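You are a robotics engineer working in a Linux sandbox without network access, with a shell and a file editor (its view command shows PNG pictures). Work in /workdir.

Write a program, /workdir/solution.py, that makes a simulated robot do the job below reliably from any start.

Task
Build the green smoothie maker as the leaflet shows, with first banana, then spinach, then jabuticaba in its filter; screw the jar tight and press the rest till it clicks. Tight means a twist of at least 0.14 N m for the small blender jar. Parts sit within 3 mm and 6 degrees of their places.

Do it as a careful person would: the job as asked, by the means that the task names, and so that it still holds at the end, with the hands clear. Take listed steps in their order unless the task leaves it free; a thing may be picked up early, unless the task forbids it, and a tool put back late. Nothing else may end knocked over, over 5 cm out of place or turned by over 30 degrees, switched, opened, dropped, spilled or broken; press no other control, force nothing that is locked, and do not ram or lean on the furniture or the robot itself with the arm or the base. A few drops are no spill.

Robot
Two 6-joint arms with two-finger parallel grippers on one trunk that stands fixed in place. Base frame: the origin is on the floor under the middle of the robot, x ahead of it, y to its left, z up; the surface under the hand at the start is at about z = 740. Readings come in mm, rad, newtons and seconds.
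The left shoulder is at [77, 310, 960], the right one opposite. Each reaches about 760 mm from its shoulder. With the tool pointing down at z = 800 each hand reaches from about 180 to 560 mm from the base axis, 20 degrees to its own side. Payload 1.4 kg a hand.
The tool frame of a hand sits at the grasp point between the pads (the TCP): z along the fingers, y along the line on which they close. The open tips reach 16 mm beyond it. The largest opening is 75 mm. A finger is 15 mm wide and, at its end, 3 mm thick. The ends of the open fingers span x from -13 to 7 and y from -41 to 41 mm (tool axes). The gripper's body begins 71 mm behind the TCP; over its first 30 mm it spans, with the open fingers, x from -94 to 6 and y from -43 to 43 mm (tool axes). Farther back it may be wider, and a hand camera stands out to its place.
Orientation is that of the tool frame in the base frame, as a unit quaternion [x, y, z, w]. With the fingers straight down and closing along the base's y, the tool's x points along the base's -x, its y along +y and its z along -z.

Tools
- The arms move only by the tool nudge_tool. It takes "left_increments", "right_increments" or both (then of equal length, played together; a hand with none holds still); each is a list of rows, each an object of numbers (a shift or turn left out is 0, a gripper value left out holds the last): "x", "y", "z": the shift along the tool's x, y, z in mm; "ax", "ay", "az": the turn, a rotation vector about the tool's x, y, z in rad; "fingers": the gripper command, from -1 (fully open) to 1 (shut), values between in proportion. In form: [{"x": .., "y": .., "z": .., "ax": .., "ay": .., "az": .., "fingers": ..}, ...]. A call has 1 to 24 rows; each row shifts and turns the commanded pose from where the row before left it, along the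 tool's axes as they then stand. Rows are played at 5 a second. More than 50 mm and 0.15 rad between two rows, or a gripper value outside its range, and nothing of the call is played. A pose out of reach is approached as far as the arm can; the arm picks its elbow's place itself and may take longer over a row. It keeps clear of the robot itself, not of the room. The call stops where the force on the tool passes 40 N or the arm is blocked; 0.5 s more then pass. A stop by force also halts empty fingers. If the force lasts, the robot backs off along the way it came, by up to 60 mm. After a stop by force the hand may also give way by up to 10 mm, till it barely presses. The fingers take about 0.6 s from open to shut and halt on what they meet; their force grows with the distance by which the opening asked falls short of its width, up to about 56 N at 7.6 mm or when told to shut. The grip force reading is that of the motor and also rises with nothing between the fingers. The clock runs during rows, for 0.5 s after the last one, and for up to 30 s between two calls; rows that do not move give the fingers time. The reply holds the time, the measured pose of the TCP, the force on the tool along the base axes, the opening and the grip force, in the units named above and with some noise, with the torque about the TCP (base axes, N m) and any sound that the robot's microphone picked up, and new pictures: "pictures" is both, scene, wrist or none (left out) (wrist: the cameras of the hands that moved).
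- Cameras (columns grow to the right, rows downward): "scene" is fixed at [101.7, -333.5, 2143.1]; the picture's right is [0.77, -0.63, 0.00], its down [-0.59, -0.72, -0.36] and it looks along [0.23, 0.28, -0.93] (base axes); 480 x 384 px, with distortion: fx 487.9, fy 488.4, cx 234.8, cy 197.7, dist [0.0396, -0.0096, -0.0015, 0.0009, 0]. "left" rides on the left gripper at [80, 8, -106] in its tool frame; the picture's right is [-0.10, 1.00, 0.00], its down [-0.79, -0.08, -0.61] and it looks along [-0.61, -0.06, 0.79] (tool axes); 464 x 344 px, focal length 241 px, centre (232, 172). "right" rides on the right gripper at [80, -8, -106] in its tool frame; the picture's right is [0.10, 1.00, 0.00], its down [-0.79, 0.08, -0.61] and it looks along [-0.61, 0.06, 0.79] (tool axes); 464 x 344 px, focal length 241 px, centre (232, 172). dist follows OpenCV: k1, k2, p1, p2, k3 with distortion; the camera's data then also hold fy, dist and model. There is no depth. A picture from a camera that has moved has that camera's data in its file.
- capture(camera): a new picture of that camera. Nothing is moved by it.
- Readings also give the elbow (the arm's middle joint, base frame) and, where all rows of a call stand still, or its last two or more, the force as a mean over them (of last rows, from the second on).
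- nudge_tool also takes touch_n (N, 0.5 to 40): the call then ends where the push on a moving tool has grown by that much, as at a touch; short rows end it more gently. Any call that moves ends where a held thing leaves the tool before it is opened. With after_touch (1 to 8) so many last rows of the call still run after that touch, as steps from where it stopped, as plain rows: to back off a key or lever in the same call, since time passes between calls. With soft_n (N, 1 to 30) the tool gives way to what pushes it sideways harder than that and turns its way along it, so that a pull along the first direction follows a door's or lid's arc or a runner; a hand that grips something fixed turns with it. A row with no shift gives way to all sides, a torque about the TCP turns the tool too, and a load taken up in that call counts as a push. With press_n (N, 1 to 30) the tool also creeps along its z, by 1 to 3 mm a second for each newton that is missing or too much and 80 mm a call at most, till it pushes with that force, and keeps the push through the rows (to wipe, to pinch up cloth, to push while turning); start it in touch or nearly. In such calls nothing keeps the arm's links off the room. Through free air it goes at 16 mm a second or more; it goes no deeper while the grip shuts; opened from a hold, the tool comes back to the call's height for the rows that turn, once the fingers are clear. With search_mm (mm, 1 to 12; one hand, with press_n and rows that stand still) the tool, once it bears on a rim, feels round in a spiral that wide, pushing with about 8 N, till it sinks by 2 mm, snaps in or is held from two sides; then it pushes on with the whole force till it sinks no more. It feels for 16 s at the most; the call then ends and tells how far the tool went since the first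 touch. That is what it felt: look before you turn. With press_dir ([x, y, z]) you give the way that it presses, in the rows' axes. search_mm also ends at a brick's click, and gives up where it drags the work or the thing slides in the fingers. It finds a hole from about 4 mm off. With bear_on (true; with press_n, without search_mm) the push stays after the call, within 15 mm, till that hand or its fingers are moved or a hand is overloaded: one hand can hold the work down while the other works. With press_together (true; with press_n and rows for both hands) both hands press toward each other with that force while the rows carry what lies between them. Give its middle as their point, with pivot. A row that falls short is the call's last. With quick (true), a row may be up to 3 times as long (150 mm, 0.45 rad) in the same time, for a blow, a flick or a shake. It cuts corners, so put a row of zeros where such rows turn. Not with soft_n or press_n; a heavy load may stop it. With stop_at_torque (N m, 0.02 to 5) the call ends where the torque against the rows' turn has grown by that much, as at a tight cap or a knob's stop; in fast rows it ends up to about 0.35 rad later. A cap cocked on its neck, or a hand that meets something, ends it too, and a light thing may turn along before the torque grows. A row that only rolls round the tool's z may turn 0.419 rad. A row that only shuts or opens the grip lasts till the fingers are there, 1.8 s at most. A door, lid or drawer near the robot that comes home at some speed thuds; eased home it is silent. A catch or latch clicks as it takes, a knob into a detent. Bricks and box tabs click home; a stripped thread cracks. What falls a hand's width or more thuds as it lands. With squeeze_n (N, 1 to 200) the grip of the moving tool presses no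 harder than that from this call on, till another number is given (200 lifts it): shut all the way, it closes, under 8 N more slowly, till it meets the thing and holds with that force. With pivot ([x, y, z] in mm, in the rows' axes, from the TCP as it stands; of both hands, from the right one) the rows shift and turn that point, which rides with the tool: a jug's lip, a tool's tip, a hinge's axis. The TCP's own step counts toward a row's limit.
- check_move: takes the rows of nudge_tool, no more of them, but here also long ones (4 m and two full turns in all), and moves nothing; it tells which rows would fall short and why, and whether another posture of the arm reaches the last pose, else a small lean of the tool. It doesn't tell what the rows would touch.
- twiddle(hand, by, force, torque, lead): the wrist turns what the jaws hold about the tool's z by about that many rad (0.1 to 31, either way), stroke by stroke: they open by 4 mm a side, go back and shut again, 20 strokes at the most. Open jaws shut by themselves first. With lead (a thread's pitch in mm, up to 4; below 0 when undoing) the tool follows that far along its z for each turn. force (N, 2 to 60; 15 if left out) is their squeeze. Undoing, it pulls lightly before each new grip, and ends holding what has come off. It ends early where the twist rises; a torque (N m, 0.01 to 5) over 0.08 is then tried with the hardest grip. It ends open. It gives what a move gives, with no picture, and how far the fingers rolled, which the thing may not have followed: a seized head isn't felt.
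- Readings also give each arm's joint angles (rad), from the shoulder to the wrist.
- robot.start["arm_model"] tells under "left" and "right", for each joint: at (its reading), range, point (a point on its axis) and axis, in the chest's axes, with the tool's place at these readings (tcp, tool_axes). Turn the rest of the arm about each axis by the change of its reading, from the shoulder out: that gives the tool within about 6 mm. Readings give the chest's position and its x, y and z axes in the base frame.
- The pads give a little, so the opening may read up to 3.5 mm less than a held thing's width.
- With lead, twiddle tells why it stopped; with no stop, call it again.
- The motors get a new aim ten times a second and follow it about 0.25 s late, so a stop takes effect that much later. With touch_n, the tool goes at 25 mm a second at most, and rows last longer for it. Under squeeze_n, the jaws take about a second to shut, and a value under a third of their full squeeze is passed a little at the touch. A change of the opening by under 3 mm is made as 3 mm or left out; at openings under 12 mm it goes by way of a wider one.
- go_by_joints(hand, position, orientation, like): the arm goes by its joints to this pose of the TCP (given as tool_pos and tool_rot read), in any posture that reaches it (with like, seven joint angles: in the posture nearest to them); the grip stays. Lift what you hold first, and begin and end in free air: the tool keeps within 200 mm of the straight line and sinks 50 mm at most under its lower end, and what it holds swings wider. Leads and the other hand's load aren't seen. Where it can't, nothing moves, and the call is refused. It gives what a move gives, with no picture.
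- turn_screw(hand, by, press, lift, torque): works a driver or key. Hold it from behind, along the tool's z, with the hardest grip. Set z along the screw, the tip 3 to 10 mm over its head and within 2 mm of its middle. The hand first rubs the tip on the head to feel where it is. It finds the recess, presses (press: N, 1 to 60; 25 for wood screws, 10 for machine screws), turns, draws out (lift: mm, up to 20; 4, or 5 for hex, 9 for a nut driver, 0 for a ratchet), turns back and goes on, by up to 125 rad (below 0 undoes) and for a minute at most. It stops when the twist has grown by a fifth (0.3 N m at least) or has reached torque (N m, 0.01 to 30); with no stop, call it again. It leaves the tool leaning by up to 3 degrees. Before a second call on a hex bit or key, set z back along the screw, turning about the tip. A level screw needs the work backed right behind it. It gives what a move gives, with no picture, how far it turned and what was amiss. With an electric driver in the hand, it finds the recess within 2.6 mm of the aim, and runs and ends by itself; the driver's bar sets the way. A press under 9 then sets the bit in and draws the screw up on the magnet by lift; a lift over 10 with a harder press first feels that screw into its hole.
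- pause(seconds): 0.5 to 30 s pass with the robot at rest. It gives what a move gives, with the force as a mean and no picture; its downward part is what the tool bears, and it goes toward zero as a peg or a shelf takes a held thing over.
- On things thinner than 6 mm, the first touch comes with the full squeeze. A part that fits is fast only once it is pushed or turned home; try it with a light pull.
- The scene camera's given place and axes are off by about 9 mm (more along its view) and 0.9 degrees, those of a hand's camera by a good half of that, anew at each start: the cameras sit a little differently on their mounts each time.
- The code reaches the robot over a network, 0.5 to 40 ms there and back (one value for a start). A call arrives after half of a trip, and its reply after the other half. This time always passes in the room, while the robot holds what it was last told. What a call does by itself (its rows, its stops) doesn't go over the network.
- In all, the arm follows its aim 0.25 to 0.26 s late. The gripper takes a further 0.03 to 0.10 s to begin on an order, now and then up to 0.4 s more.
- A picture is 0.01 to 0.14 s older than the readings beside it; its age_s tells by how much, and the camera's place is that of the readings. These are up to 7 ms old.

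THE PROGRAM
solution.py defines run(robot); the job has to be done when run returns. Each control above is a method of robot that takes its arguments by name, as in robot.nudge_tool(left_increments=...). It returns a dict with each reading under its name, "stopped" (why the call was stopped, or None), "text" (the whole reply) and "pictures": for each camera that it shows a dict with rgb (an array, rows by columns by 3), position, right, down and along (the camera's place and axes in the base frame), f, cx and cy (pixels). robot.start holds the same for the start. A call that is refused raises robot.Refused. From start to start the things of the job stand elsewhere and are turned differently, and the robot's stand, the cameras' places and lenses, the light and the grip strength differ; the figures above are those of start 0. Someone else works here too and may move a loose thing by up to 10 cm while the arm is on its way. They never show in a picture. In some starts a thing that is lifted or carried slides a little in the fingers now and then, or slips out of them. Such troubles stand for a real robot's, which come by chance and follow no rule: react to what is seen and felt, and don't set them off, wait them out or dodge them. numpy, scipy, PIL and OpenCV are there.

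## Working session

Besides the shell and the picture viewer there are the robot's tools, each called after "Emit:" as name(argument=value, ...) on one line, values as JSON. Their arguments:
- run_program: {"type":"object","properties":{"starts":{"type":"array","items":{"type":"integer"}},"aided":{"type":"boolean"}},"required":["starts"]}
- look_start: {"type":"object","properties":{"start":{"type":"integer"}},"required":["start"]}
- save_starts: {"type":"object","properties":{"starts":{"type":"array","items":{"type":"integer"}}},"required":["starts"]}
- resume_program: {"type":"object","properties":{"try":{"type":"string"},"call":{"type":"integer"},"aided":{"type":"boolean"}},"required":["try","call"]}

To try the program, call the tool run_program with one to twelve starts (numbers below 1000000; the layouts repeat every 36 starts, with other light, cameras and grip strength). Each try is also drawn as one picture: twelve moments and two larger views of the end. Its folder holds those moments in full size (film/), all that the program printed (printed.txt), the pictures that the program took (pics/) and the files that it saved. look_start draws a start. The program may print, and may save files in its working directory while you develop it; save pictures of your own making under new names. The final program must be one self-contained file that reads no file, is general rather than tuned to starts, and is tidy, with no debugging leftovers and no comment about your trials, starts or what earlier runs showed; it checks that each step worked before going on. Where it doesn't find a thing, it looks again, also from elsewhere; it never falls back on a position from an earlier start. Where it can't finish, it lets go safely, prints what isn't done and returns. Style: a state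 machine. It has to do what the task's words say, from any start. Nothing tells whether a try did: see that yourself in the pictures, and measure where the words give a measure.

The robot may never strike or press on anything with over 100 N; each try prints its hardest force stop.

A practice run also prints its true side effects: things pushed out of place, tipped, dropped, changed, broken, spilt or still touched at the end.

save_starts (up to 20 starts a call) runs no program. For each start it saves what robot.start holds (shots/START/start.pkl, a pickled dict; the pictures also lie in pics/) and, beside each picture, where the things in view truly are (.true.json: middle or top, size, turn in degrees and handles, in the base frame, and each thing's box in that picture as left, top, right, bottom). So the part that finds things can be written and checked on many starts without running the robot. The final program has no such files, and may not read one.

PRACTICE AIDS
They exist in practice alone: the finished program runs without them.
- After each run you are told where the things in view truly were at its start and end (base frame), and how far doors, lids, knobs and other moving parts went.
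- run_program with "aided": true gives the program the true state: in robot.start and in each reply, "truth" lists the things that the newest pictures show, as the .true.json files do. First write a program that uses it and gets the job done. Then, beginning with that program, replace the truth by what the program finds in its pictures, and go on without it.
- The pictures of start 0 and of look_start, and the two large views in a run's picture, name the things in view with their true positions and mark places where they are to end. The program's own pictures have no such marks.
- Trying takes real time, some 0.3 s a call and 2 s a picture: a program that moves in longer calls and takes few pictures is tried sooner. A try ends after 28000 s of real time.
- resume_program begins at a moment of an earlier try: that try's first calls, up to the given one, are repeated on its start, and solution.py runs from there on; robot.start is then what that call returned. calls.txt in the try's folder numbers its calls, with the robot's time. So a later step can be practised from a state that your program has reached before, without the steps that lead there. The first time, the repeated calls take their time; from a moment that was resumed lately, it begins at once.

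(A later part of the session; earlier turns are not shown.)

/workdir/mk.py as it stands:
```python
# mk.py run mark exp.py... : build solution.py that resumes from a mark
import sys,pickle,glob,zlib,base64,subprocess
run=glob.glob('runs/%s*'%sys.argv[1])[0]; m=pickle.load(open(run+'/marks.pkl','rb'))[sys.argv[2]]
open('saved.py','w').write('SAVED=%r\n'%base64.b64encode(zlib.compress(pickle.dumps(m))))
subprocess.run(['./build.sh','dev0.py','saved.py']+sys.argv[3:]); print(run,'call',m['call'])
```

View /workdir/v/a.png

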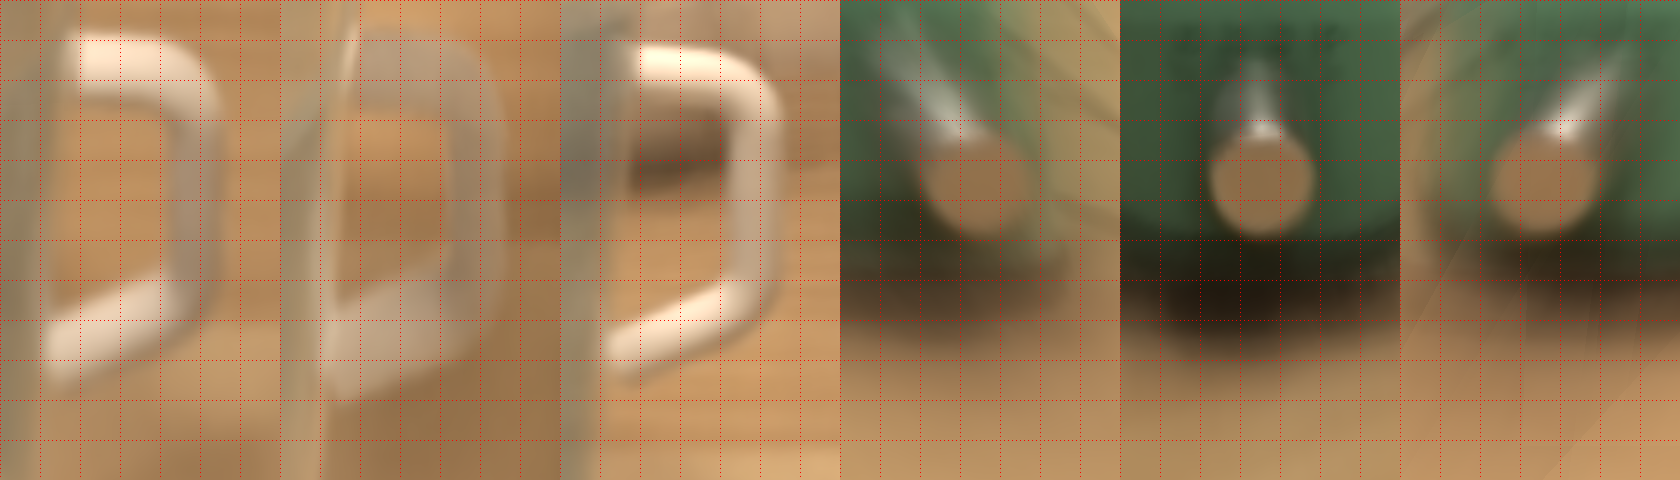

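```bash
cd /workdir && ls && wc -l src/*.py dev0.py mk.py mock.py devlib.py && cat build.sh && cat src/a_geometry.py src/b_shapes.py
```

```text
V.pkl
V2.pkl
W.pkl
W2.pkl
__pycache__
ba.py
ba2.py
build.sh
cal.pkl
cams.pkl
cams2.pkl
core.py
crop.py
dev0.py
devlib.py
finger.pkl
lib0.py
mk.py
mock.py
mont.py
old
pics
runs
saved.py
shots
show.py
solution.py
src
start0
t1.py
t2.py
t3.py
t4.py
u1.py
u10.py
u11.py
u12.py
u13.py
u14.py
u15.py
u16.py
u17.py
u2.py
u20.py
u21.py
u22.py
u23.py
u24.py
u25.py
u26.py
u27.py
u28.py
u3.py
u4.py
u5.py
u6.py
u7.py
u8.py
u9.py
up.py
v
x1.py
x2.py
x3.py
x4.py
x_cap.py
x_fruit.py
x_lid.py
  132 src/a_geometry.py
  101 src/b_shapes.py
  175 src/c_vision.py
  330 src/d_belief.py
  204 src/e_arm.py
  191 dev0.py
    5 mk.py
   32 mock.py
   18 devlib.py
 1188 total
#!/bin/bash
# build.sh [extra files...] -> solution.py (dev build when extras are given)
cd /workdir; cat src/[a-z]_*.py "$@" > solution.py; cat src/[a-z]_*.py > core.py; python3 -m py_compile solution.py
"""Builds the smoothie maker of the leaflet, part by part, on its motor base.

All parts are round, so they are found and followed by fitting their known rims to the edges in
the hand cameras' pictures. The same fit tells how far each arm truly lies from its readings.
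Lengths are in mm, in the base frame unless a name says otherwise.
"""
from copy import copy
from dataclasses import dataclass
from itertools import product

import cv2
import numpy as np
from scipy.linalg import block_diag
from scipy.spatial.transform import Rotation

UP = np.array([0.0, 0.0, 1.0])
SIDES = ("left", "right")
TABLE_Z = 740.0
BOARD_Z = 748.0
RIB_Z = 755.0
DECK_Z = 832.0


# ---------------------------------------------------------------- geometry

def unit(v):
    return v / np.maximum(np.linalg.norm(v, axis=-1, keepdims=True), 1e-9)


def turn(rotvec):
    return cv2.Rodrigues(np.asarray(rotvec, float))[0]


def rotvec_of(rotation):
    return Rotation.from_matrix(rotation).as_rotvec()


def pose_of(rotation=np.eye(3), position=(0, 0, 0)):
    pose = np.eye(4)
    pose[:3, :3], pose[:3, 3] = rotation, position
    return pose


def inverse(pose):
    return pose_of(pose[:3, :3].T, -pose[:3, :3].T @ pose[:3, 3])


def carry(pose, points):
    return np.asarray(points, float) @ pose[:3, :3].T + pose[:3, 3]


def shifted(pose, shift):
    return pose_of(pose[:3, :3], pose[:3, 3] + shift)


def turned_about(point, rotvec):
    """The motion that turns everything by rotvec about the point."""
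    rotation = turn(rotvec)
    return pose_of(rotation, point - rotation @ point)


def displaced(pose, change):
    """The pose shifted by the first three numbers and turned in place by the last three."""
    return pose_of(turn(change[3:]) @ pose[:3, :3], pose[:3, 3] + change[:3])


def change_between(start, end):
    return np.r_[end[:3, 3] - start[:3, 3], rotvec_of(end[:3, :3] @ start[:3, :3].T)]


def twist_at(point, axes=np.eye(3)):
    """Maps a shift and a turn at the point, in these axes, to a twist about the origin."""
    return np.block([[axes, np.cross(point, axes.T).T], [np.zeros((3, 3)), axes]])


def heading(yaw):
    return np.array([np.cos(yaw), np.sin(yaw), 0.0])


def bearing(vector):
    return np.arctan2(vector[1], vector[0])


def wrapped(angle):
    return (angle + np.pi) % (2 * np.pi) - np.pi


def tilt_of(pose):
    """Degrees between a part's axis and the vertical."""
    return np.degrees(np.arccos(np.clip(pose[2, 2], -1, 1)))


def leaning(yaw, pitch):
    """Tool axes with the fingers swung from straight down by pitch (degrees) toward yaw (rad)."""
    return turn(yaw * UP) @ turn([0, -np.radians(pitch), 0]) @ np.diag([-1.0, 1.0, -1.0])


class Chain:
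    """The kinematics of one arm."""
    JOINTS = [0, 1, 3, 4, 5, 6]
    LEVER = 200.0
    STRAIGHTEST = 0.55      # rad; an elbow that is bent less makes the arm swing

    def __init__(self, model, chest):
        self.home = np.array(model["at"])[self.JOINTS]
        self.limits = np.array(model["range"])[self.JOINTS]
        self.limits[2, 0] = self.STRAIGHTEST
        self.points = np.array(model["point"])[self.JOINTS] + chest
        self.axes = unit(np.array(model["axis"])[self.JOINTS])
        axes = Rotation.from_matrix(np.array(model["tool_axes"]).T).as_matrix()
        self.tool = pose_of(axes, np.array(model["tcp"]) + chest)

    def forward(self, angles):
        """The tool's pose, and a point on each joint's axis and its direction."""
        pose, points, axes = np.eye(4), [], []
        for point, axis, change in zip(self.points, self.axes, angles - self.home):
            points.append(carry(pose, point))
            axes.append(pose[:3, :3] @ axis)
            pose = pose @ turned_about(point, axis * change)
        return pose @ self.tool, np.array(points), np.array(axes)

    def solve(self, goal, angles, offset):
        """The joint angles nearest to the goal, and by how much they miss it."""
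        for _ in range(60):
            pose, points, axes = self.forward(angles)
            miss = change_between(pose, goal) * np.repeat([1, self.LEVER], 3)
            if np.linalg.norm(miss) < 0.02:
                break
            slopes = np.hstack([np.cross(axes, pose[:3, 3] - points), self.LEVER * axes])
            step = np.linalg.solve(slopes @ slopes.T + 10 * np.eye(6), slopes @ miss)
            angles = np.clip(angles + step * min(1, 0.3 / np.abs(step).max()), *self.limits.T + offset)
        return angles, np.linalg.norm(miss)


# ---------------------------------------------------------------- the parts

class Shape:
    """A round part. Each of its profiles runs anticlockwise through corners (radius, height above the foot)."""

    def __init__(self, colour, rests_at, *profiles, housing=(), bulk=(), rubber=False):
        self.colour, self.rests_at, self.rubber = colour, rests_at, rubber
        self.profile = corners = np.vstack(profiles).astype(float)
        self.radius, self.height = corners.max(0)
        self.bulk = bulk or [(self.radius, self.height)]
        following = np.concatenate([np.roll(ring, -1) for ring in
                                    np.split(np.arange(len(corners)), np.cumsum([len(p) for p in profiles])[:-1])])
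        self.following = following
        sides = corners[following] - corners
        normals = unit(sides[:, ::-1] * (1, -1))
        earlier = normals[np.argsort(following)]
        rims, walls = [], []
        for i, (corner, side, before, after) in enumerate(zip(corners, sides, earlier, normals)):
            if corner[0] > 0 and before[0] * after[1] > before[1] * after[0]:
                angles = np.linspace(0, 2 * np.pi, int(max(48, 1.7 * corner[0])), endpoint=False)
                rims += [(*corner, *before, *after, angle, i) for angle in angles]
            if after[0] > 0.1:
                count = int(np.clip(np.linalg.norm(side) / 2.5, 1, 30))
                walls += [(*(corner + side * (k + 0.5) / count), *after, i + 100) for k in range(count)]
        rims, self.walls = np.array(rims), np.array(walls)
        self.rims, self.before, self.after = (spun(rims[:, k:k + 2], rims[:, 6]) for k in (0, 2, 4))
        self.rim_labels = rims[:, 7]
        core = np.abs(corners - 0.3 * (normals + earlier) * (corners[:, :1] > 0))
        self.own = np.c_[core, core[following]]
        self.skin = np.vstack([self.own[:0 if colour == "glass" else None]] + [(*a, *b) for a, b in zip(housing, housing[1:])])

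    def edges(self, eye):
        """Points on the edges as seen from eye, the way across each edge, and whether that way leads outward."""
        faces = sum((((eye - self.rims) * normals).sum(1) > 0).astype(int) for normals in (self.before, self.after))
        kept = (faces == 1) | (faces == 2) & ((self.before * self.after).sum(1) < 0.5)
        rims = self.rims[kept]
        across = unit(np.cross(np.cross(UP, rims), eye - rims))
        across *= np.sign((across * (self.before + self.after)[kept]).sum(1) + 1e-9)[:, None]
        radius, z, out, up = self.walls.T[:4]
        graze = (radius - up * (eye[2] - z) / out) / np.hypot(*eye[:2])
        walls, graze = np.tile(self.walls[abs(graze) < 1], (2, 1)), np.arccos(graze[abs(graze) < 1])
        angles = bearing(eye) + np.r_[graze, -graze]
        self.labels = np.r_[self.rim_labels[kept], walls[:, 4]].astype(int)
        return (np.vstack([rims, spun(walls[:, :2], angles)]), np.vstack([across, spun(walls[:, 2:4], angles)]),
                np.r_[faces[kept] == 1, np.ones(len(walls), bool)])


def spun(flat, angles):
    return np.c_[flat[:, 0] * np.cos(angles), flat[:, 0] * np.sin(angles), flat[:, 1]]


def ball(radius):
    angles = np.linspace(0, np.pi, 13)
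    return np.round(radius * np.c_[np.sin(angles), 1 - np.cos(angles)], 3)


def rod(colour, radius, start, end):
    """A cylinder between two points (radius, height) beside a part's axis: its shape and its pose on the part."""
    out, up = np.subtract(end, start)
    length = np.hypot(out, up)
    return (Shape(colour, 0, [(0, 0), (radius, 0), (radius, length), (0, length)]),
            pose_of(turn([0, np.arctan2(out, up), 0]), (start[0], 0, start[1])))


def hidden_by(faces, pose, points):
    """Which points, in a camera's frame, lie behind these cone faces of a part that stands at pose."""
    starts, eye = carry(inverse(pose), points), inverse(pose)[:3, 3]
    rays = eye - starts
    r0, z0, r1, z1 = faces.T[:, :, None]
    rise = z1 - z0 + 1e-3
    radius, growth = r0 + (r1 - r0) * (starts[:, 2] - z0) / rise, (r1 - r0) * rays[:, 2] / rise
    a = (rays[:, :2] ** 2).sum(1) - growth ** 2
    b = (rays[:, :2] * starts[:, :2]).sum(1) - radius * growth
    room = b ** 2 - a * ((starts[:, :2] ** 2).sum(1) - radius ** 2)
    cuts = (np.sqrt(np.abs(room)) * np.array([-1, 1])[:, None, None] - b) / (a + 1e-9)
    along = (starts[:, 2] + cuts * rays[:, 2] - z0) / rise
    return ((room > 0) & (cuts > 0) & (cuts < 1) & (along >= 0) & (along <= 1)).any((0, 1))


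SHAPES = {
    "base": Shape("black", DECK_Z, [(50.4, 0.4), (54.6, 0), (54.5, 14), (53.2, 14), (50.4, 11)],
                  housing=[(66, -92), (66, -22), (57, -2), (0, -2)], bulk=[(55, 14), (82, -5)]),
    "clutch": Shape("orange", BOARD_Z, [(0, 0), (13, 0), (13, 11), (12.2, 17), (0, 17)]),
    "pad": Shape("blue", RIB_Z, [(18.6, 0), (49.9, 0), (49.9, 6), (18.6, 6)], rubber=True),
    "collar": Shape("black", BOARD_Z, [(16.7, 0), (47.4, 0), (49.3, 2), (49.3, 42), (42.7, 42), (40.7, 40), (40.7, 16), (16.7, 16)]),
    "impeller": Shape("metal", BOARD_Z, [(0, 0), (39.7, 0), (39.7, 4), (7, 4), (7, 22), (0, 22)]),
    "gasket": Shape("red", RIB_Z, [(31.6, 0), (39, 0), (40.1, 1.2), (40.1, 4), (31.6, 4)], rubber=True),
    "jar": Shape("glass", BOARD_Z, [(0, 0), (35.5, 0), (39, 3.5), (38.5, 25), (50, 150), (0, 150)], bulk=[(51, 150), (90, 132)]),
    "filter": Shape("white", BOARD_Z, [(16, 0), (30.4, 0), (30.4, 16.7), (16, 16.7)],
                    [(16, 125), (21, 125), (21, 139), (18.5, 139), (16, 136.3)]),
    "banana": Shape("yellow", BOARD_Z, [(0, 0), (12, 0), (13.9, 2), (13.9, 38), (12, 40), (0, 40)]),
    "spinach": Shape("green", BOARD_Z + 2, ball(14.45)),
    "jabuticaba": Shape("purple", BOARD_Z + 2, ball(13.35)),
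    "lid": Shape("black", BOARD_Z, [(17, 0), (43.7, 0), (47.8, 3.8), (47.8, 8), (52.7, 8), (52.7, 13), (23.9, 13), (23.9, 27), (18.2, 27), (17, 26)]),
    "cap": Shape("white", BOARD_Z, [(0, 0), (13.4, 0), (16.8, 1.7), (16.8, 12.2), (20.9, 12.2), (20.9, 26.3), (19.2, 28), (0, 28)]),
}

KNOB = [rod("bare", 13, (64, -55), (76, -55))]
HANDLE = [rod("white", 6.5, *ends) for ends in (((49, 130), (76, 129)), ((82, 122), (81, 66)), ((42, 51), (74, 56)))]
```

```bash
cd /workdir && cat src/c_vision.py src/e_arm.py
```

```text
# ---------------------------------------------------------------- pictures

# One finger's outline as its camera sees it: tool x, distance from the gripping face, tool z.
FINGER = np.array([(-47.1, 1.4, -38), (-31.7, 0.8, -18), (-14.5, -0.2, 2), (-2.8, -0.3, 14.5), (6.9, 0, 15.2),
                   (7.5, 2.3, 15), (7.9, 4.7, 0), (7.9, 6.9, -12), (8.3, 10.5, -22), (8.4, 18, -40)])
FINGER_ROOT = np.array([(8, 28, -66), (8, -2, -66), (-70, -2, -66)])
PALM = np.array([(8, -70, -57), (8, 70, -57), (8, 70, -100), (8, -70, -100)])
BODY = np.array(list(product((8, -80), (-45, 45), (-66, -170))))

# Weights on log(red / green), log(blue / green) and log(brightness): a clear border of the colour is a step of 1.
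HUES = {"black": (0, 0, -2.5), "blue": (-2, 2, 0), "red": (2.5, 0, 0), "orange": (2, -2, 0), "yellow": (-5, -7, 0),
        "green": (-3, -2, -0.5), "purple": (2.5, 2.5, -0.5), "white": (-7, 7, 0), "glass": (-9, 9, 0), "bare": (2.5, 0, 0)}

# The ranges of the same three values within each colour, the first two counted from the grey of the gripper.
TINTS = {"black": ((-0.35, 0.15), (-0.25, 0.25), (0, 4.45)), "blue": ((-0.8, -0.2), (0.25, 0.9), (0, 6)),
         "red": ((0.6, 1.3), (-0.35, 0.25), (0, 6)), "orange": ((0.3, 0.7), (-1.1, -0.4), (0, 6)),
         "yellow": ((-0.08, 0.22), (-0.6, -0.22), (4.2, 6)), "green": ((-0.5, -0.13), (-0.8, -0.3), (0, 4.6)),
         "purple": ((0.13, 0.45), (0, 0.35), (0, 4.5)), "white": ((-0.2, 0.12), (-0.17, 0.25), (4.3, 6)),
         "metal": ((-0.2, 0.12), (-0.17, 0.25), (4.2, 6)), "glass": ((-0.15, 0.1), (-0.22, 0.1), (4.5, 6))}


def sample(image, spots):
    spots = spots.astype(np.float32)
    return cv2.remap(image, spots[..., 0], spots[..., 1], cv2.INTER_LINEAR, borderMode=cv2.BORDER_REPLICATE)


def blurred(image, width):
    return cv2.GaussianBlur(image, (0, 0), width)


def gradient(image):
    return [cv2.Sobel(image, cv2.CV_32F, 1 - k, k) / 8 for k in (0, 1)]


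def peak_offsets(steps, strength, score):
    """Per row, where the strength peaks at the best-scored step, between the steps."""
    rows, best = np.arange(len(score)), score[:, 1:-1].argmax(1) + 1
    before, at, after = (strength[rows, best + k] for k in (-1, 0, 1))
    between = np.clip(0.5 * (before - after) / np.minimum(before - 2 * at + after, -1e-6), -0.5, 0.5)
    return steps[best] + between * (steps[1] - steps[0]), best


class Picture:
    """A hand camera's picture, prepared for finding edges. Points are given in the camera's frame."""

    def __init__(self, data):
        self.focal, self.centre = data["f"], np.array([data["cx"], data["cy"]])
        axes = Rotation.from_matrix(np.array([data["right"], data["down"], data["along"]]).T).as_matrix()
        self.given_pose = pose_of(axes, data["position"])
        self.rgb = blurred(data["rgb"].astype(np.float32), 0.6)
        self.rgb *= 120 / np.percentile(self.rgb[:200].mean(2), 70)
        logs = np.log(blurred(self.rgb, 0.7) + 8)
        self.logs = np.dstack([logs[..., 0] - logs[..., 1], logs[..., 2] - logs[..., 1], logs.max(2)])
        self.covered = np.zeros(self.rgb.shape[:2], bool)
        self.fields = {}

    def project(self, points):
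        return points[..., :2] / np.maximum(points[..., 2:], 1) * self.focal + self.centre

    def normals(self, points, across):
        """The ways across the edges, in the picture."""
        rays = unit(points)
        return unit((across - rays * (across * rays).sum(1, keepdims=True))[:, :2])

    def slopes(self, points, normals, about=0):
        """How each point's picture moves along its normal with a shift, and with a turn about a point."""
        push = np.c_[normals, -(normals * points[:, :2]).sum(1) / points[:, 2]] * self.focal / points[:, 2:]
        return np.c_[push, np.cross(points - about, push)]

    def shows(self, spots):
        """Which spots lie in the picture and beside the gripper."""
        height, width = self.covered.shape
        column, row = np.clip(spots[..., 0], 0, width - 1), np.clip(spots[..., 1], 0, height - 1)
        inside = (column > 2) & (column < width - 3) & (row > 2) & (row < height - 3)
        return inside & ~self.covered[row.astype(int), column.astype(int)]

    def cover_gripper(self, pose, opening, body):
        """Leaves out what a gripper at this pose before the camera hides."""
        mask = np.zeros(self.covered.shape, np.uint8)
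        pieces = [body]
        for sign in (1, -1):
            for piece in (FINGER[1:8], np.vstack([FINGER[[0, 1, 7, 8, 9]], FINGER_ROOT])):
                pieces.append((piece + (0, opening / 2, 0)) * (1, sign, 1))
        for piece in pieces:
            corners = carry(pose, piece)
            if corners[:, 2].min() > 15:
                cv2.fillConvexPoly(mask, cv2.convexHull(self.project(corners).round().astype(np.int32)), 1)
        self.covered |= cv2.dilate(mask, np.ones((7, 7), np.uint8)) > 0

    def hue(self, colour):
        return self.logs @ np.float32(HUES[colour])

    def tinted(self, points, colour):
        """The share of the points that have about this colour, among those that the picture shows."""
        spots = self.project(points)
        grey = np.median(self.logs[-22:, 180:290], (0, 1)) * (1, 1, 0)
        values, (low, high) = sample(self.logs, spots[None])[0] - grey, np.transpose(TINTS[colour])
        shown = self.shows(spots)
        return ((values > low - 0.04) & (values < high + 0.04)).all(1)[shown].sum() / max(shown.sum(), 1)

    def field(self, colour):
        """Per pixel, the way out of the colour; without a colour, the way across any edge, at twice its angle."""
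        if colour not in self.fields:
            if colour:
                field = -3.2 * np.dstack(gradient(blurred(self.hue(colour), 0.7)))
            else:
                right, down = gradient(np.sqrt(self.rgb + 4))
                field = np.dstack([(right ** 2 - down ** 2).sum(2), 2 * (right * down).sum(2)]) / 0.15
            field = field / np.sqrt(0.25 + (field ** 2).sum(2, keepdims=True))
            self.fields[colour] = blurred(field * ~self.covered[..., None], 0.9)
        return self.fields[colour]

    def match(self, spots, normals, outward, colour):
        """How well edges with these normals lie at each set of spots, from 0 to about 1."""
        doubled = np.c_[normals[:, 0] ** 2 - normals[:, 1] ** 2, 2 * normals[:, 0] * normals[:, 1]]
        shown = self.shows(spots)
        total = 0.5 * ((sample(self.field(None), spots) * doubled).sum(2) * shown).sum(1)
        if outward.any():
            along = (sample(self.field(colour), spots[:, outward]) * normals[outward]).sum(2)
            total += (along * shown[:, outward]).sum(1)
        weights = 0.5 + outward
        return total / (0.7 * shown @ weights + 0.3 * weights.sum())

    def nearest_edges(self, spots, normals, outward, colour, reach):
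        """How far along its normal from each spot an edge lies, and how clear that edge is (0 to 1)."""
        steps = np.arange(-reach - 0.5, reach + 0.6, 0.5)
        beside = np.c_[-normals[:, 1], normals[:, 0]][:, None]

        def step_in(image, span):
            return sum(sign * sample(image, spots[:, None] + k * beside + normals[:, None] * (steps[:, None] - sign * span))
                       for k in (-1, 0, 1) for sign in (1, -1)) / 3

        strength = np.linalg.norm(step_in(self.rgb, 0.6), axis=-1) / 12
        level = sample(self.rgb, spots[:, None] + normals[:, None] * steps[:, None]).mean(2)
        clear = np.clip((strength * np.sqrt(120 / (level + 10)) - 0.25) / 0.6, 0, 1)
        score = np.tanh(strength / 1.5)
        if outward.any():
            fall = step_in(self.hue(colour), 2.5 if colour == "glass" else 1.5)[outward]
            if colour == "glass":
                strength[outward], clear[outward], score[outward] = fall, 1, 1
            least = 0.6 if colour == "white" else 0
            clear[outward] *= np.clip((fall - 0.15) / 0.35, least, 1)
            score[outward] *= np.maximum(np.tanh(fall), least)
        clear *= (strength >= np.roll(strength, 1, 1)) & (strength > np.roll(strength, -1, 1))
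        offsets, best = peak_offsets(steps, strength, score * (clear > 0) * np.exp(-0.5 * (steps / (0.7 * reach)) ** 2))
        return offsets, clear[np.arange(len(best)), best]


def fit_mount(pictures, mount, opening):
    """Where the camera truly sits on the tool, from the open fingers' outlines. Also the share that fits."""
    share = (np.arange(7)[:, None, None] + 0.5) / 7
    along = np.tile(np.diff(FINGER, axis=0), (7, 1))
    points = (FINGER[:-1] + share * np.diff(FINGER, axis=0)).reshape(-1, 3) + (0, opening / 2, 0)
    points = carry(inverse(mount), np.vstack([points, points * (1, -1, 1)]))
    along = np.vstack([along, -along * (1, -1, 1)]) @ mount[:3, :3]
    lens, light = pictures[0], np.mean([np.sqrt(p.rgb.mean(2) + 4) for p in pictures], 0)
    normals = lens.normals(points, np.cross(along, points))
    shifts = np.array(list(product(np.arange(-15, 15.1, 1.5), repeat=3)))
    spots = lens.project(points + shifts[:, None])
    steps = sample(light, spots + 2 * normals) - sample(light, spots - 2 * normals)
    error = np.r_[shifts[np.minimum(steps, 2.5).sum(1).argmax()], 0, 0, 0]
    prior = np.diag(1 / np.r_[[4.0] * 3, [0.008] * 3] ** 2)
    for reach in (4, 3, 3, 2, 2, 1.5):
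        moved = carry(pose_of(turn(error[3:]), error[:3]), points)
        normals, steps = lens.normals(moved, np.cross(along, moved)), np.arange(-reach - 0.5, reach + 0.6, 0.5)
        line = lens.project(moved)[:, None] + normals[:, None] * steps[:, None]
        strength = sample(light, line + 0.5 * normals[:, None]) - sample(light, line - 0.5 * normals[:, None])
        offsets, _ = peak_offsets(steps, strength, strength)
        weights = (strength.max(1) > 0.25) / (1 + (4 * offsets / reach) ** 2)
        slopes = lens.slopes(moved, normals)
        weighted = slopes.T * weights / 0.5
        error += np.linalg.solve(weighted @ slopes + prior, weighted @ offsets - prior @ error)
    return mount @ inverse(pose_of(turn(error[3:]), error[:3])), weights.mean()


# ---------------------------------------------------------------- moving an arm

STILL = [{}, {}]
OPEN = 75.0

# Balls (tool x, y, z and radius) that fill the camera with its stalk, the gripper's body and the wrist.
HAND = np.array([(80, 0, -106, 22), (40, 0, -115, 14), (-44, 0, -125, 42), (-44, 0, -175, 42), (-44, 0, -225, 42)]
                + [(x, y, -84, 16) for x in (-8, -44, -80) for y in (-38, 0, 38)], float)


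class Trouble(Exception):
    """Something did not go as it should."""


def fingers_for(opening):
    return float(np.clip(1 - 2 * opening / OPEN, -1, 1))


def between(start, goal, share):
    return displaced(start, share * change_between(start, goal))


def rows_along(poses, times):
    """Rows for nudge_tool that ease along the poses, which take these times (in rows) to reach."""
    count = int(times[-1] + 2.5)
    speeds = np.minimum(np.minimum(np.arange(count) + 1, count - np.arange(count)), 3)
    marks = np.interp(np.cumsum(speeds) / speeds.sum() * times[-1], times, np.arange(len(poses))) * (1 - 1e-9)
    stops = poses[:1] + [between(poses[int(mark)], poses[int(mark) + 1], mark % 1) for mark in marks]
    steps = [change_between(np.eye(4), inverse(start) @ goal) for start, goal in zip(stops, stops[1:])]
    return [dict(zip(("x", "y", "z", "ax", "ay", "az"), step)) for step in steps]


class Arm(Limb):
    """An arm that is sent to true poses."""
    STICTION = np.array([0.0049, 0.0055, 0.0045, 0.0045, 0.0035, 0.0035])   # rad by which a joint trails its aim
    STIFFNESS = np.array([80, 80, 80, 12, 12, 12]) * 1000.0                # N mm per rad
    FLEX = np.array([0.1, 0.065, 0.16, 0, 0, 0])                           # share by which the links give as well

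    def __init__(self, robot, side, slot):
        super().__init__(side, robot.start, slot)
        self.robot, self.belief, self.reply = robot, None, robot.start
        self.lag, self.effort = np.zeros(6), np.zeros(3)

    def nudge(self, rows, **options):
        """Plays the rows, and tells why they were stopped (None if they were not)."""
        for first in range(0, len(rows), 24):
            last = first + 24 >= len(rows)
            batch = [{key: float(value) for key, value in row.items()} for row in rows[first:first + 24]]
            self.reply = self.robot.nudge_tool(**{self.side + "_increments": batch},
                                               **{k: v for k, v in options.items() if last or k != "pictures"})
            for limb in self.belief.limbs:
                before = limb.angles
                limb.read(self.reply)
                self.belief.note_move(limb, limb.angles - before)
            stopped = self.reply["stopped"] or next((key for key in self.reply if "out of reach" in key), None)
            if stopped:
                return stopped
        return None

    def angles_for(self, goal, near=None):
        """The joint readings at which the tool truly stands at the goal, and by how much it misses that."""
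        near = self.angles if near is None else near
        model_goal = goal @ inverse(self.pose) @ self.chain.forward(self.angles + self.error(self.angles))[0]
        angles, miss = self.chain.solve(model_goal, near + self.error(near), self.error(near))
        return angles - self.error(angles - self.error(near)), miss

    def reaches(self, goal):
        angles, miss = self.angles_for(goal)
        return miss < 0.5 and angles[2] > 0.75 and (np.abs(angles[:, None] - self.chain.limits) > 0.06).all()

    def lead(self, angles, force):
        """How far the motors' aim has to lead these joint angles for the tool to exert this force."""
        pose, points, axes = self.chain.forward(angles)
        return np.cross(axes, pose[:3, 3] - points) @ force / self.STIFFNESS

    def note_aim(self, aim, force, stopped):
        """Keeps track of the motors' aim, which a stop sets back to where the arm stands."""
        self.effort = np.zeros(3) if stopped else force
        self.lag = (self.motors if stopped else aim) - self.angles - self.lead(self.angles, self.effort)

    def push(self, force, pace=8, **options):
        """Exerts this force from where the tool stands, until another one is asked for."""
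        aims = [self.angles + self.lag + self.lead(self.angles, self.effort), self.angles + self.lead(self.angles, force)]
        stopped = self.follow(aims, pace, **options)
        self.note_aim(aims[-1], force, stopped)
        return stopped

    def go(self, *goals, pace=35, opening=None, force=None, **options):
        """Moves the tool through these true poses, by at most pace mm a row. Its force may depend on the pose."""
        angles, lag, effort = self.angles, self.lag, self.effort
        aims = [angles + lag + self.lead(angles, effort)]
        for start, goal in zip((self.pose, *goals), goals):
            count = int(np.linalg.norm(change_between(start, goal) * np.repeat([1, 200], 3)) / 25) + 1
            for pose in (between(start, goal, share) for share in np.arange(1, count + 1) / count):
                ahead, miss = self.angles_for(pose, angles)
                if miss > 10:
                    raise Trouble(f"the {self.side} arm cannot reach {goal[:3, 3].round()}")
                lag = np.clip(lag + 4 * (ahead - angles), -self.STICTION, self.STICTION)
                aims.append(angles + lag + self.lead(angles, effort))
                angles, effort = ahead, force(pose) if force else effort
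                aims.append(angles + lag + self.lead(angles, effort))
        stopped = self.follow(aims, pace, opening, **options)
        if np.abs(aims[-1] - aims[0]).max() > 0.12 and pace > 6:
            self.rest()
        self.note_aim(aims[-1], effort, stopped)
        self.lag = np.clip(self.lag, -self.STICTION, self.STICTION)
        return stopped

    def rows_for(self, aims, pace):
        """The rows that lead the motors' aim along these joint angles."""
        poses = [self.chain.forward(angles)[0] for angles in aims]
        steps = np.array([change_between(*pair) for pair in zip(poses, poses[1:])])
        lengths = np.c_[np.linalg.norm(steps[:, :3], axis=1), 300 * np.linalg.norm(steps[:, 3:], axis=1),
                        280 * np.abs(np.diff(aims, axis=0))]
        return rows_along(poses, np.r_[0, np.cumsum(lengths.max(1) + 1e-3)] / pace)

    def follow(self, aims, pace, opening=None, **options):
        rows = self.rows_for(aims, pace)
        if opening is not None:
            rows[0]["fingers"] = fingers_for(opening)
        return self.nudge(rows + STILL, **options)

    def press(self, newtons):
        """Presses straight down for a moment, from a light touch. Tells whether a click was heard."""
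        aim = self.angles + self.lag + self.lead(self.angles, self.effort)
        aims = np.linspace(aim, self.angles + self.lead(self.angles, -newtons * UP) * (1 + self.FLEX), 7)
        pace = max(1.4 * newtons, 12)
        stopped = self.nudge(self.rows_for(aims, pace) + 2 * STILL + self.rows_for(aims[::-1], pace) + STILL)
        self.note_aim(aim, self.effort, stopped)
        return "heard" in self.reply

    def rest(self):
        for _ in range(5):
            before = self.angles
            self.nudge([{}])
            if np.abs(self.angles - before).max() < 0.01:
                break

    def settle(self, goal, within=0.9, pace=15, **options):
        """Moves to a true pose, and makes up for what the soft joints fall short."""
        for attempt in range(4):
            stopped = self.go(goal, pace=3 if attempt else pace, **options)
            miss = change_between(self.pose, goal)
            if stopped or np.linalg.norm(miss * (1, 1, 0.5, 50, 50, 50)) < within:
                break
        return stopped

    def set_fingers(self, opening, **options):
        return self.nudge([{"fingers": fingers_for(opening)}] + STILL, **options)

    def picture(self):
        picture = Picture(self.robot.capture(camera=self.side)["pictures"][self.side])
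        for limb in self.belief.limbs:
            picture.cover_gripper(inverse(self.camera) @ limb.pose, limb.opening, PALM if limb is self else BODY)
        return picture

    def clearance(self, pose, opening=None, but=None):
        """How far the hand, with what it holds, would stay from the table and from the other parts."""
        half = (self.opening if opening is None else opening) / 2
        fingers = [(x, sign * (half + y), z, radius) for sign in (1, -1)
                   for x, y, z, radius in ((2, 1.5, 11, 4), (-2, 3, -5, 7), (-10, 4, -25, 12), (-25, 6, -50, 18))]
        balls = np.vstack([HAND, fingers])
        for part in self.belief.parts.values():
            if part.carrier is self:
                balls = np.vstack([balls, np.c_[carry(part.local, part.shape.rims[::8]), np.zeros(len(part.shape.rims[::8]))]])
        points, radii = carry(pose, balls[:, :3]), balls[:, 3]
        gaps = points[:, 2] - np.where(radii > 12, RIB_Z - 5, TABLE_Z - 5)
        for part in self.belief.parts.values():
            if part.found and part is not but and part.carrier is not self:
                for radius, top in part.shape.bulk:
                    beyond = np.c_[np.linalg.norm(points[:, :2] - part.foot[:2], axis=1) - radius,
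                                   points[:, 2] - part.foot[2] - top]
                    gaps = np.minimum(gaps, np.linalg.norm(np.maximum(beyond, 0), axis=1) + np.minimum(beyond.max(1), 0))
        return (gaps - radii).min()

    def drawn_in(self, pose):
        """The pose, or the nearest one to it toward the shoulder that is in easy reach."""
        back = -heading(self.toward(pose[:3, 3]))
        return next((p for p in (shifted(pose, back * step) for step in range(0, 200, 15)) if self.reaches(p)), pose)

    def travel(self, goal, pace=35, opening=None):
        """Goes to a pose in free air by a way that is in reach and keeps clear of everything known."""
        start, ways = self.pose, []
        for lift in (None, 0, 40, 90, 150, 220):
            height = max(start[2, 3], goal[2, 3]) + (lift or 0)
            vias = [] if lift is None else [self.drawn_in(shifted(p, UP * (height - p[2, 3]))) for p in (start, goal)]
            stops = [start, *vias, goal]
            poses = [between(a, b, share) for a, b in zip(stops, stops[1:]) for share in np.linspace(0, 1, 9)]
            if all(self.angles_for(p)[1] < 5 for p in poses[::2]):
                ends = [(self.clearance(p), p[:3, 3]) for p in (start, goal)]
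                wanted = [min(40, *(gap + 0.4 * np.linalg.norm(p[:3, 3] - at) for gap, at in ends)) for p in poses]
                ways.append((max(want - self.clearance(p) for want, p in zip(wanted, poses)), stops[1:]))
                if ways[-1][0] < 3:
                    break
        if not ways or min(way[0] for way in ways) > 25:
            raise Trouble(f"the {self.side} arm has no free way to {goal[:3, 3].round()}")
        if self.go(*min(ways, key=lambda way: way[0])[1], pace=pace, opening=opening):
            raise Trouble(f"the {self.side} arm was stopped on its way")

    def toward(self, point):
        """The yaw at which this arm faces the point."""
        return bearing(point - self.chain.points[0])
```

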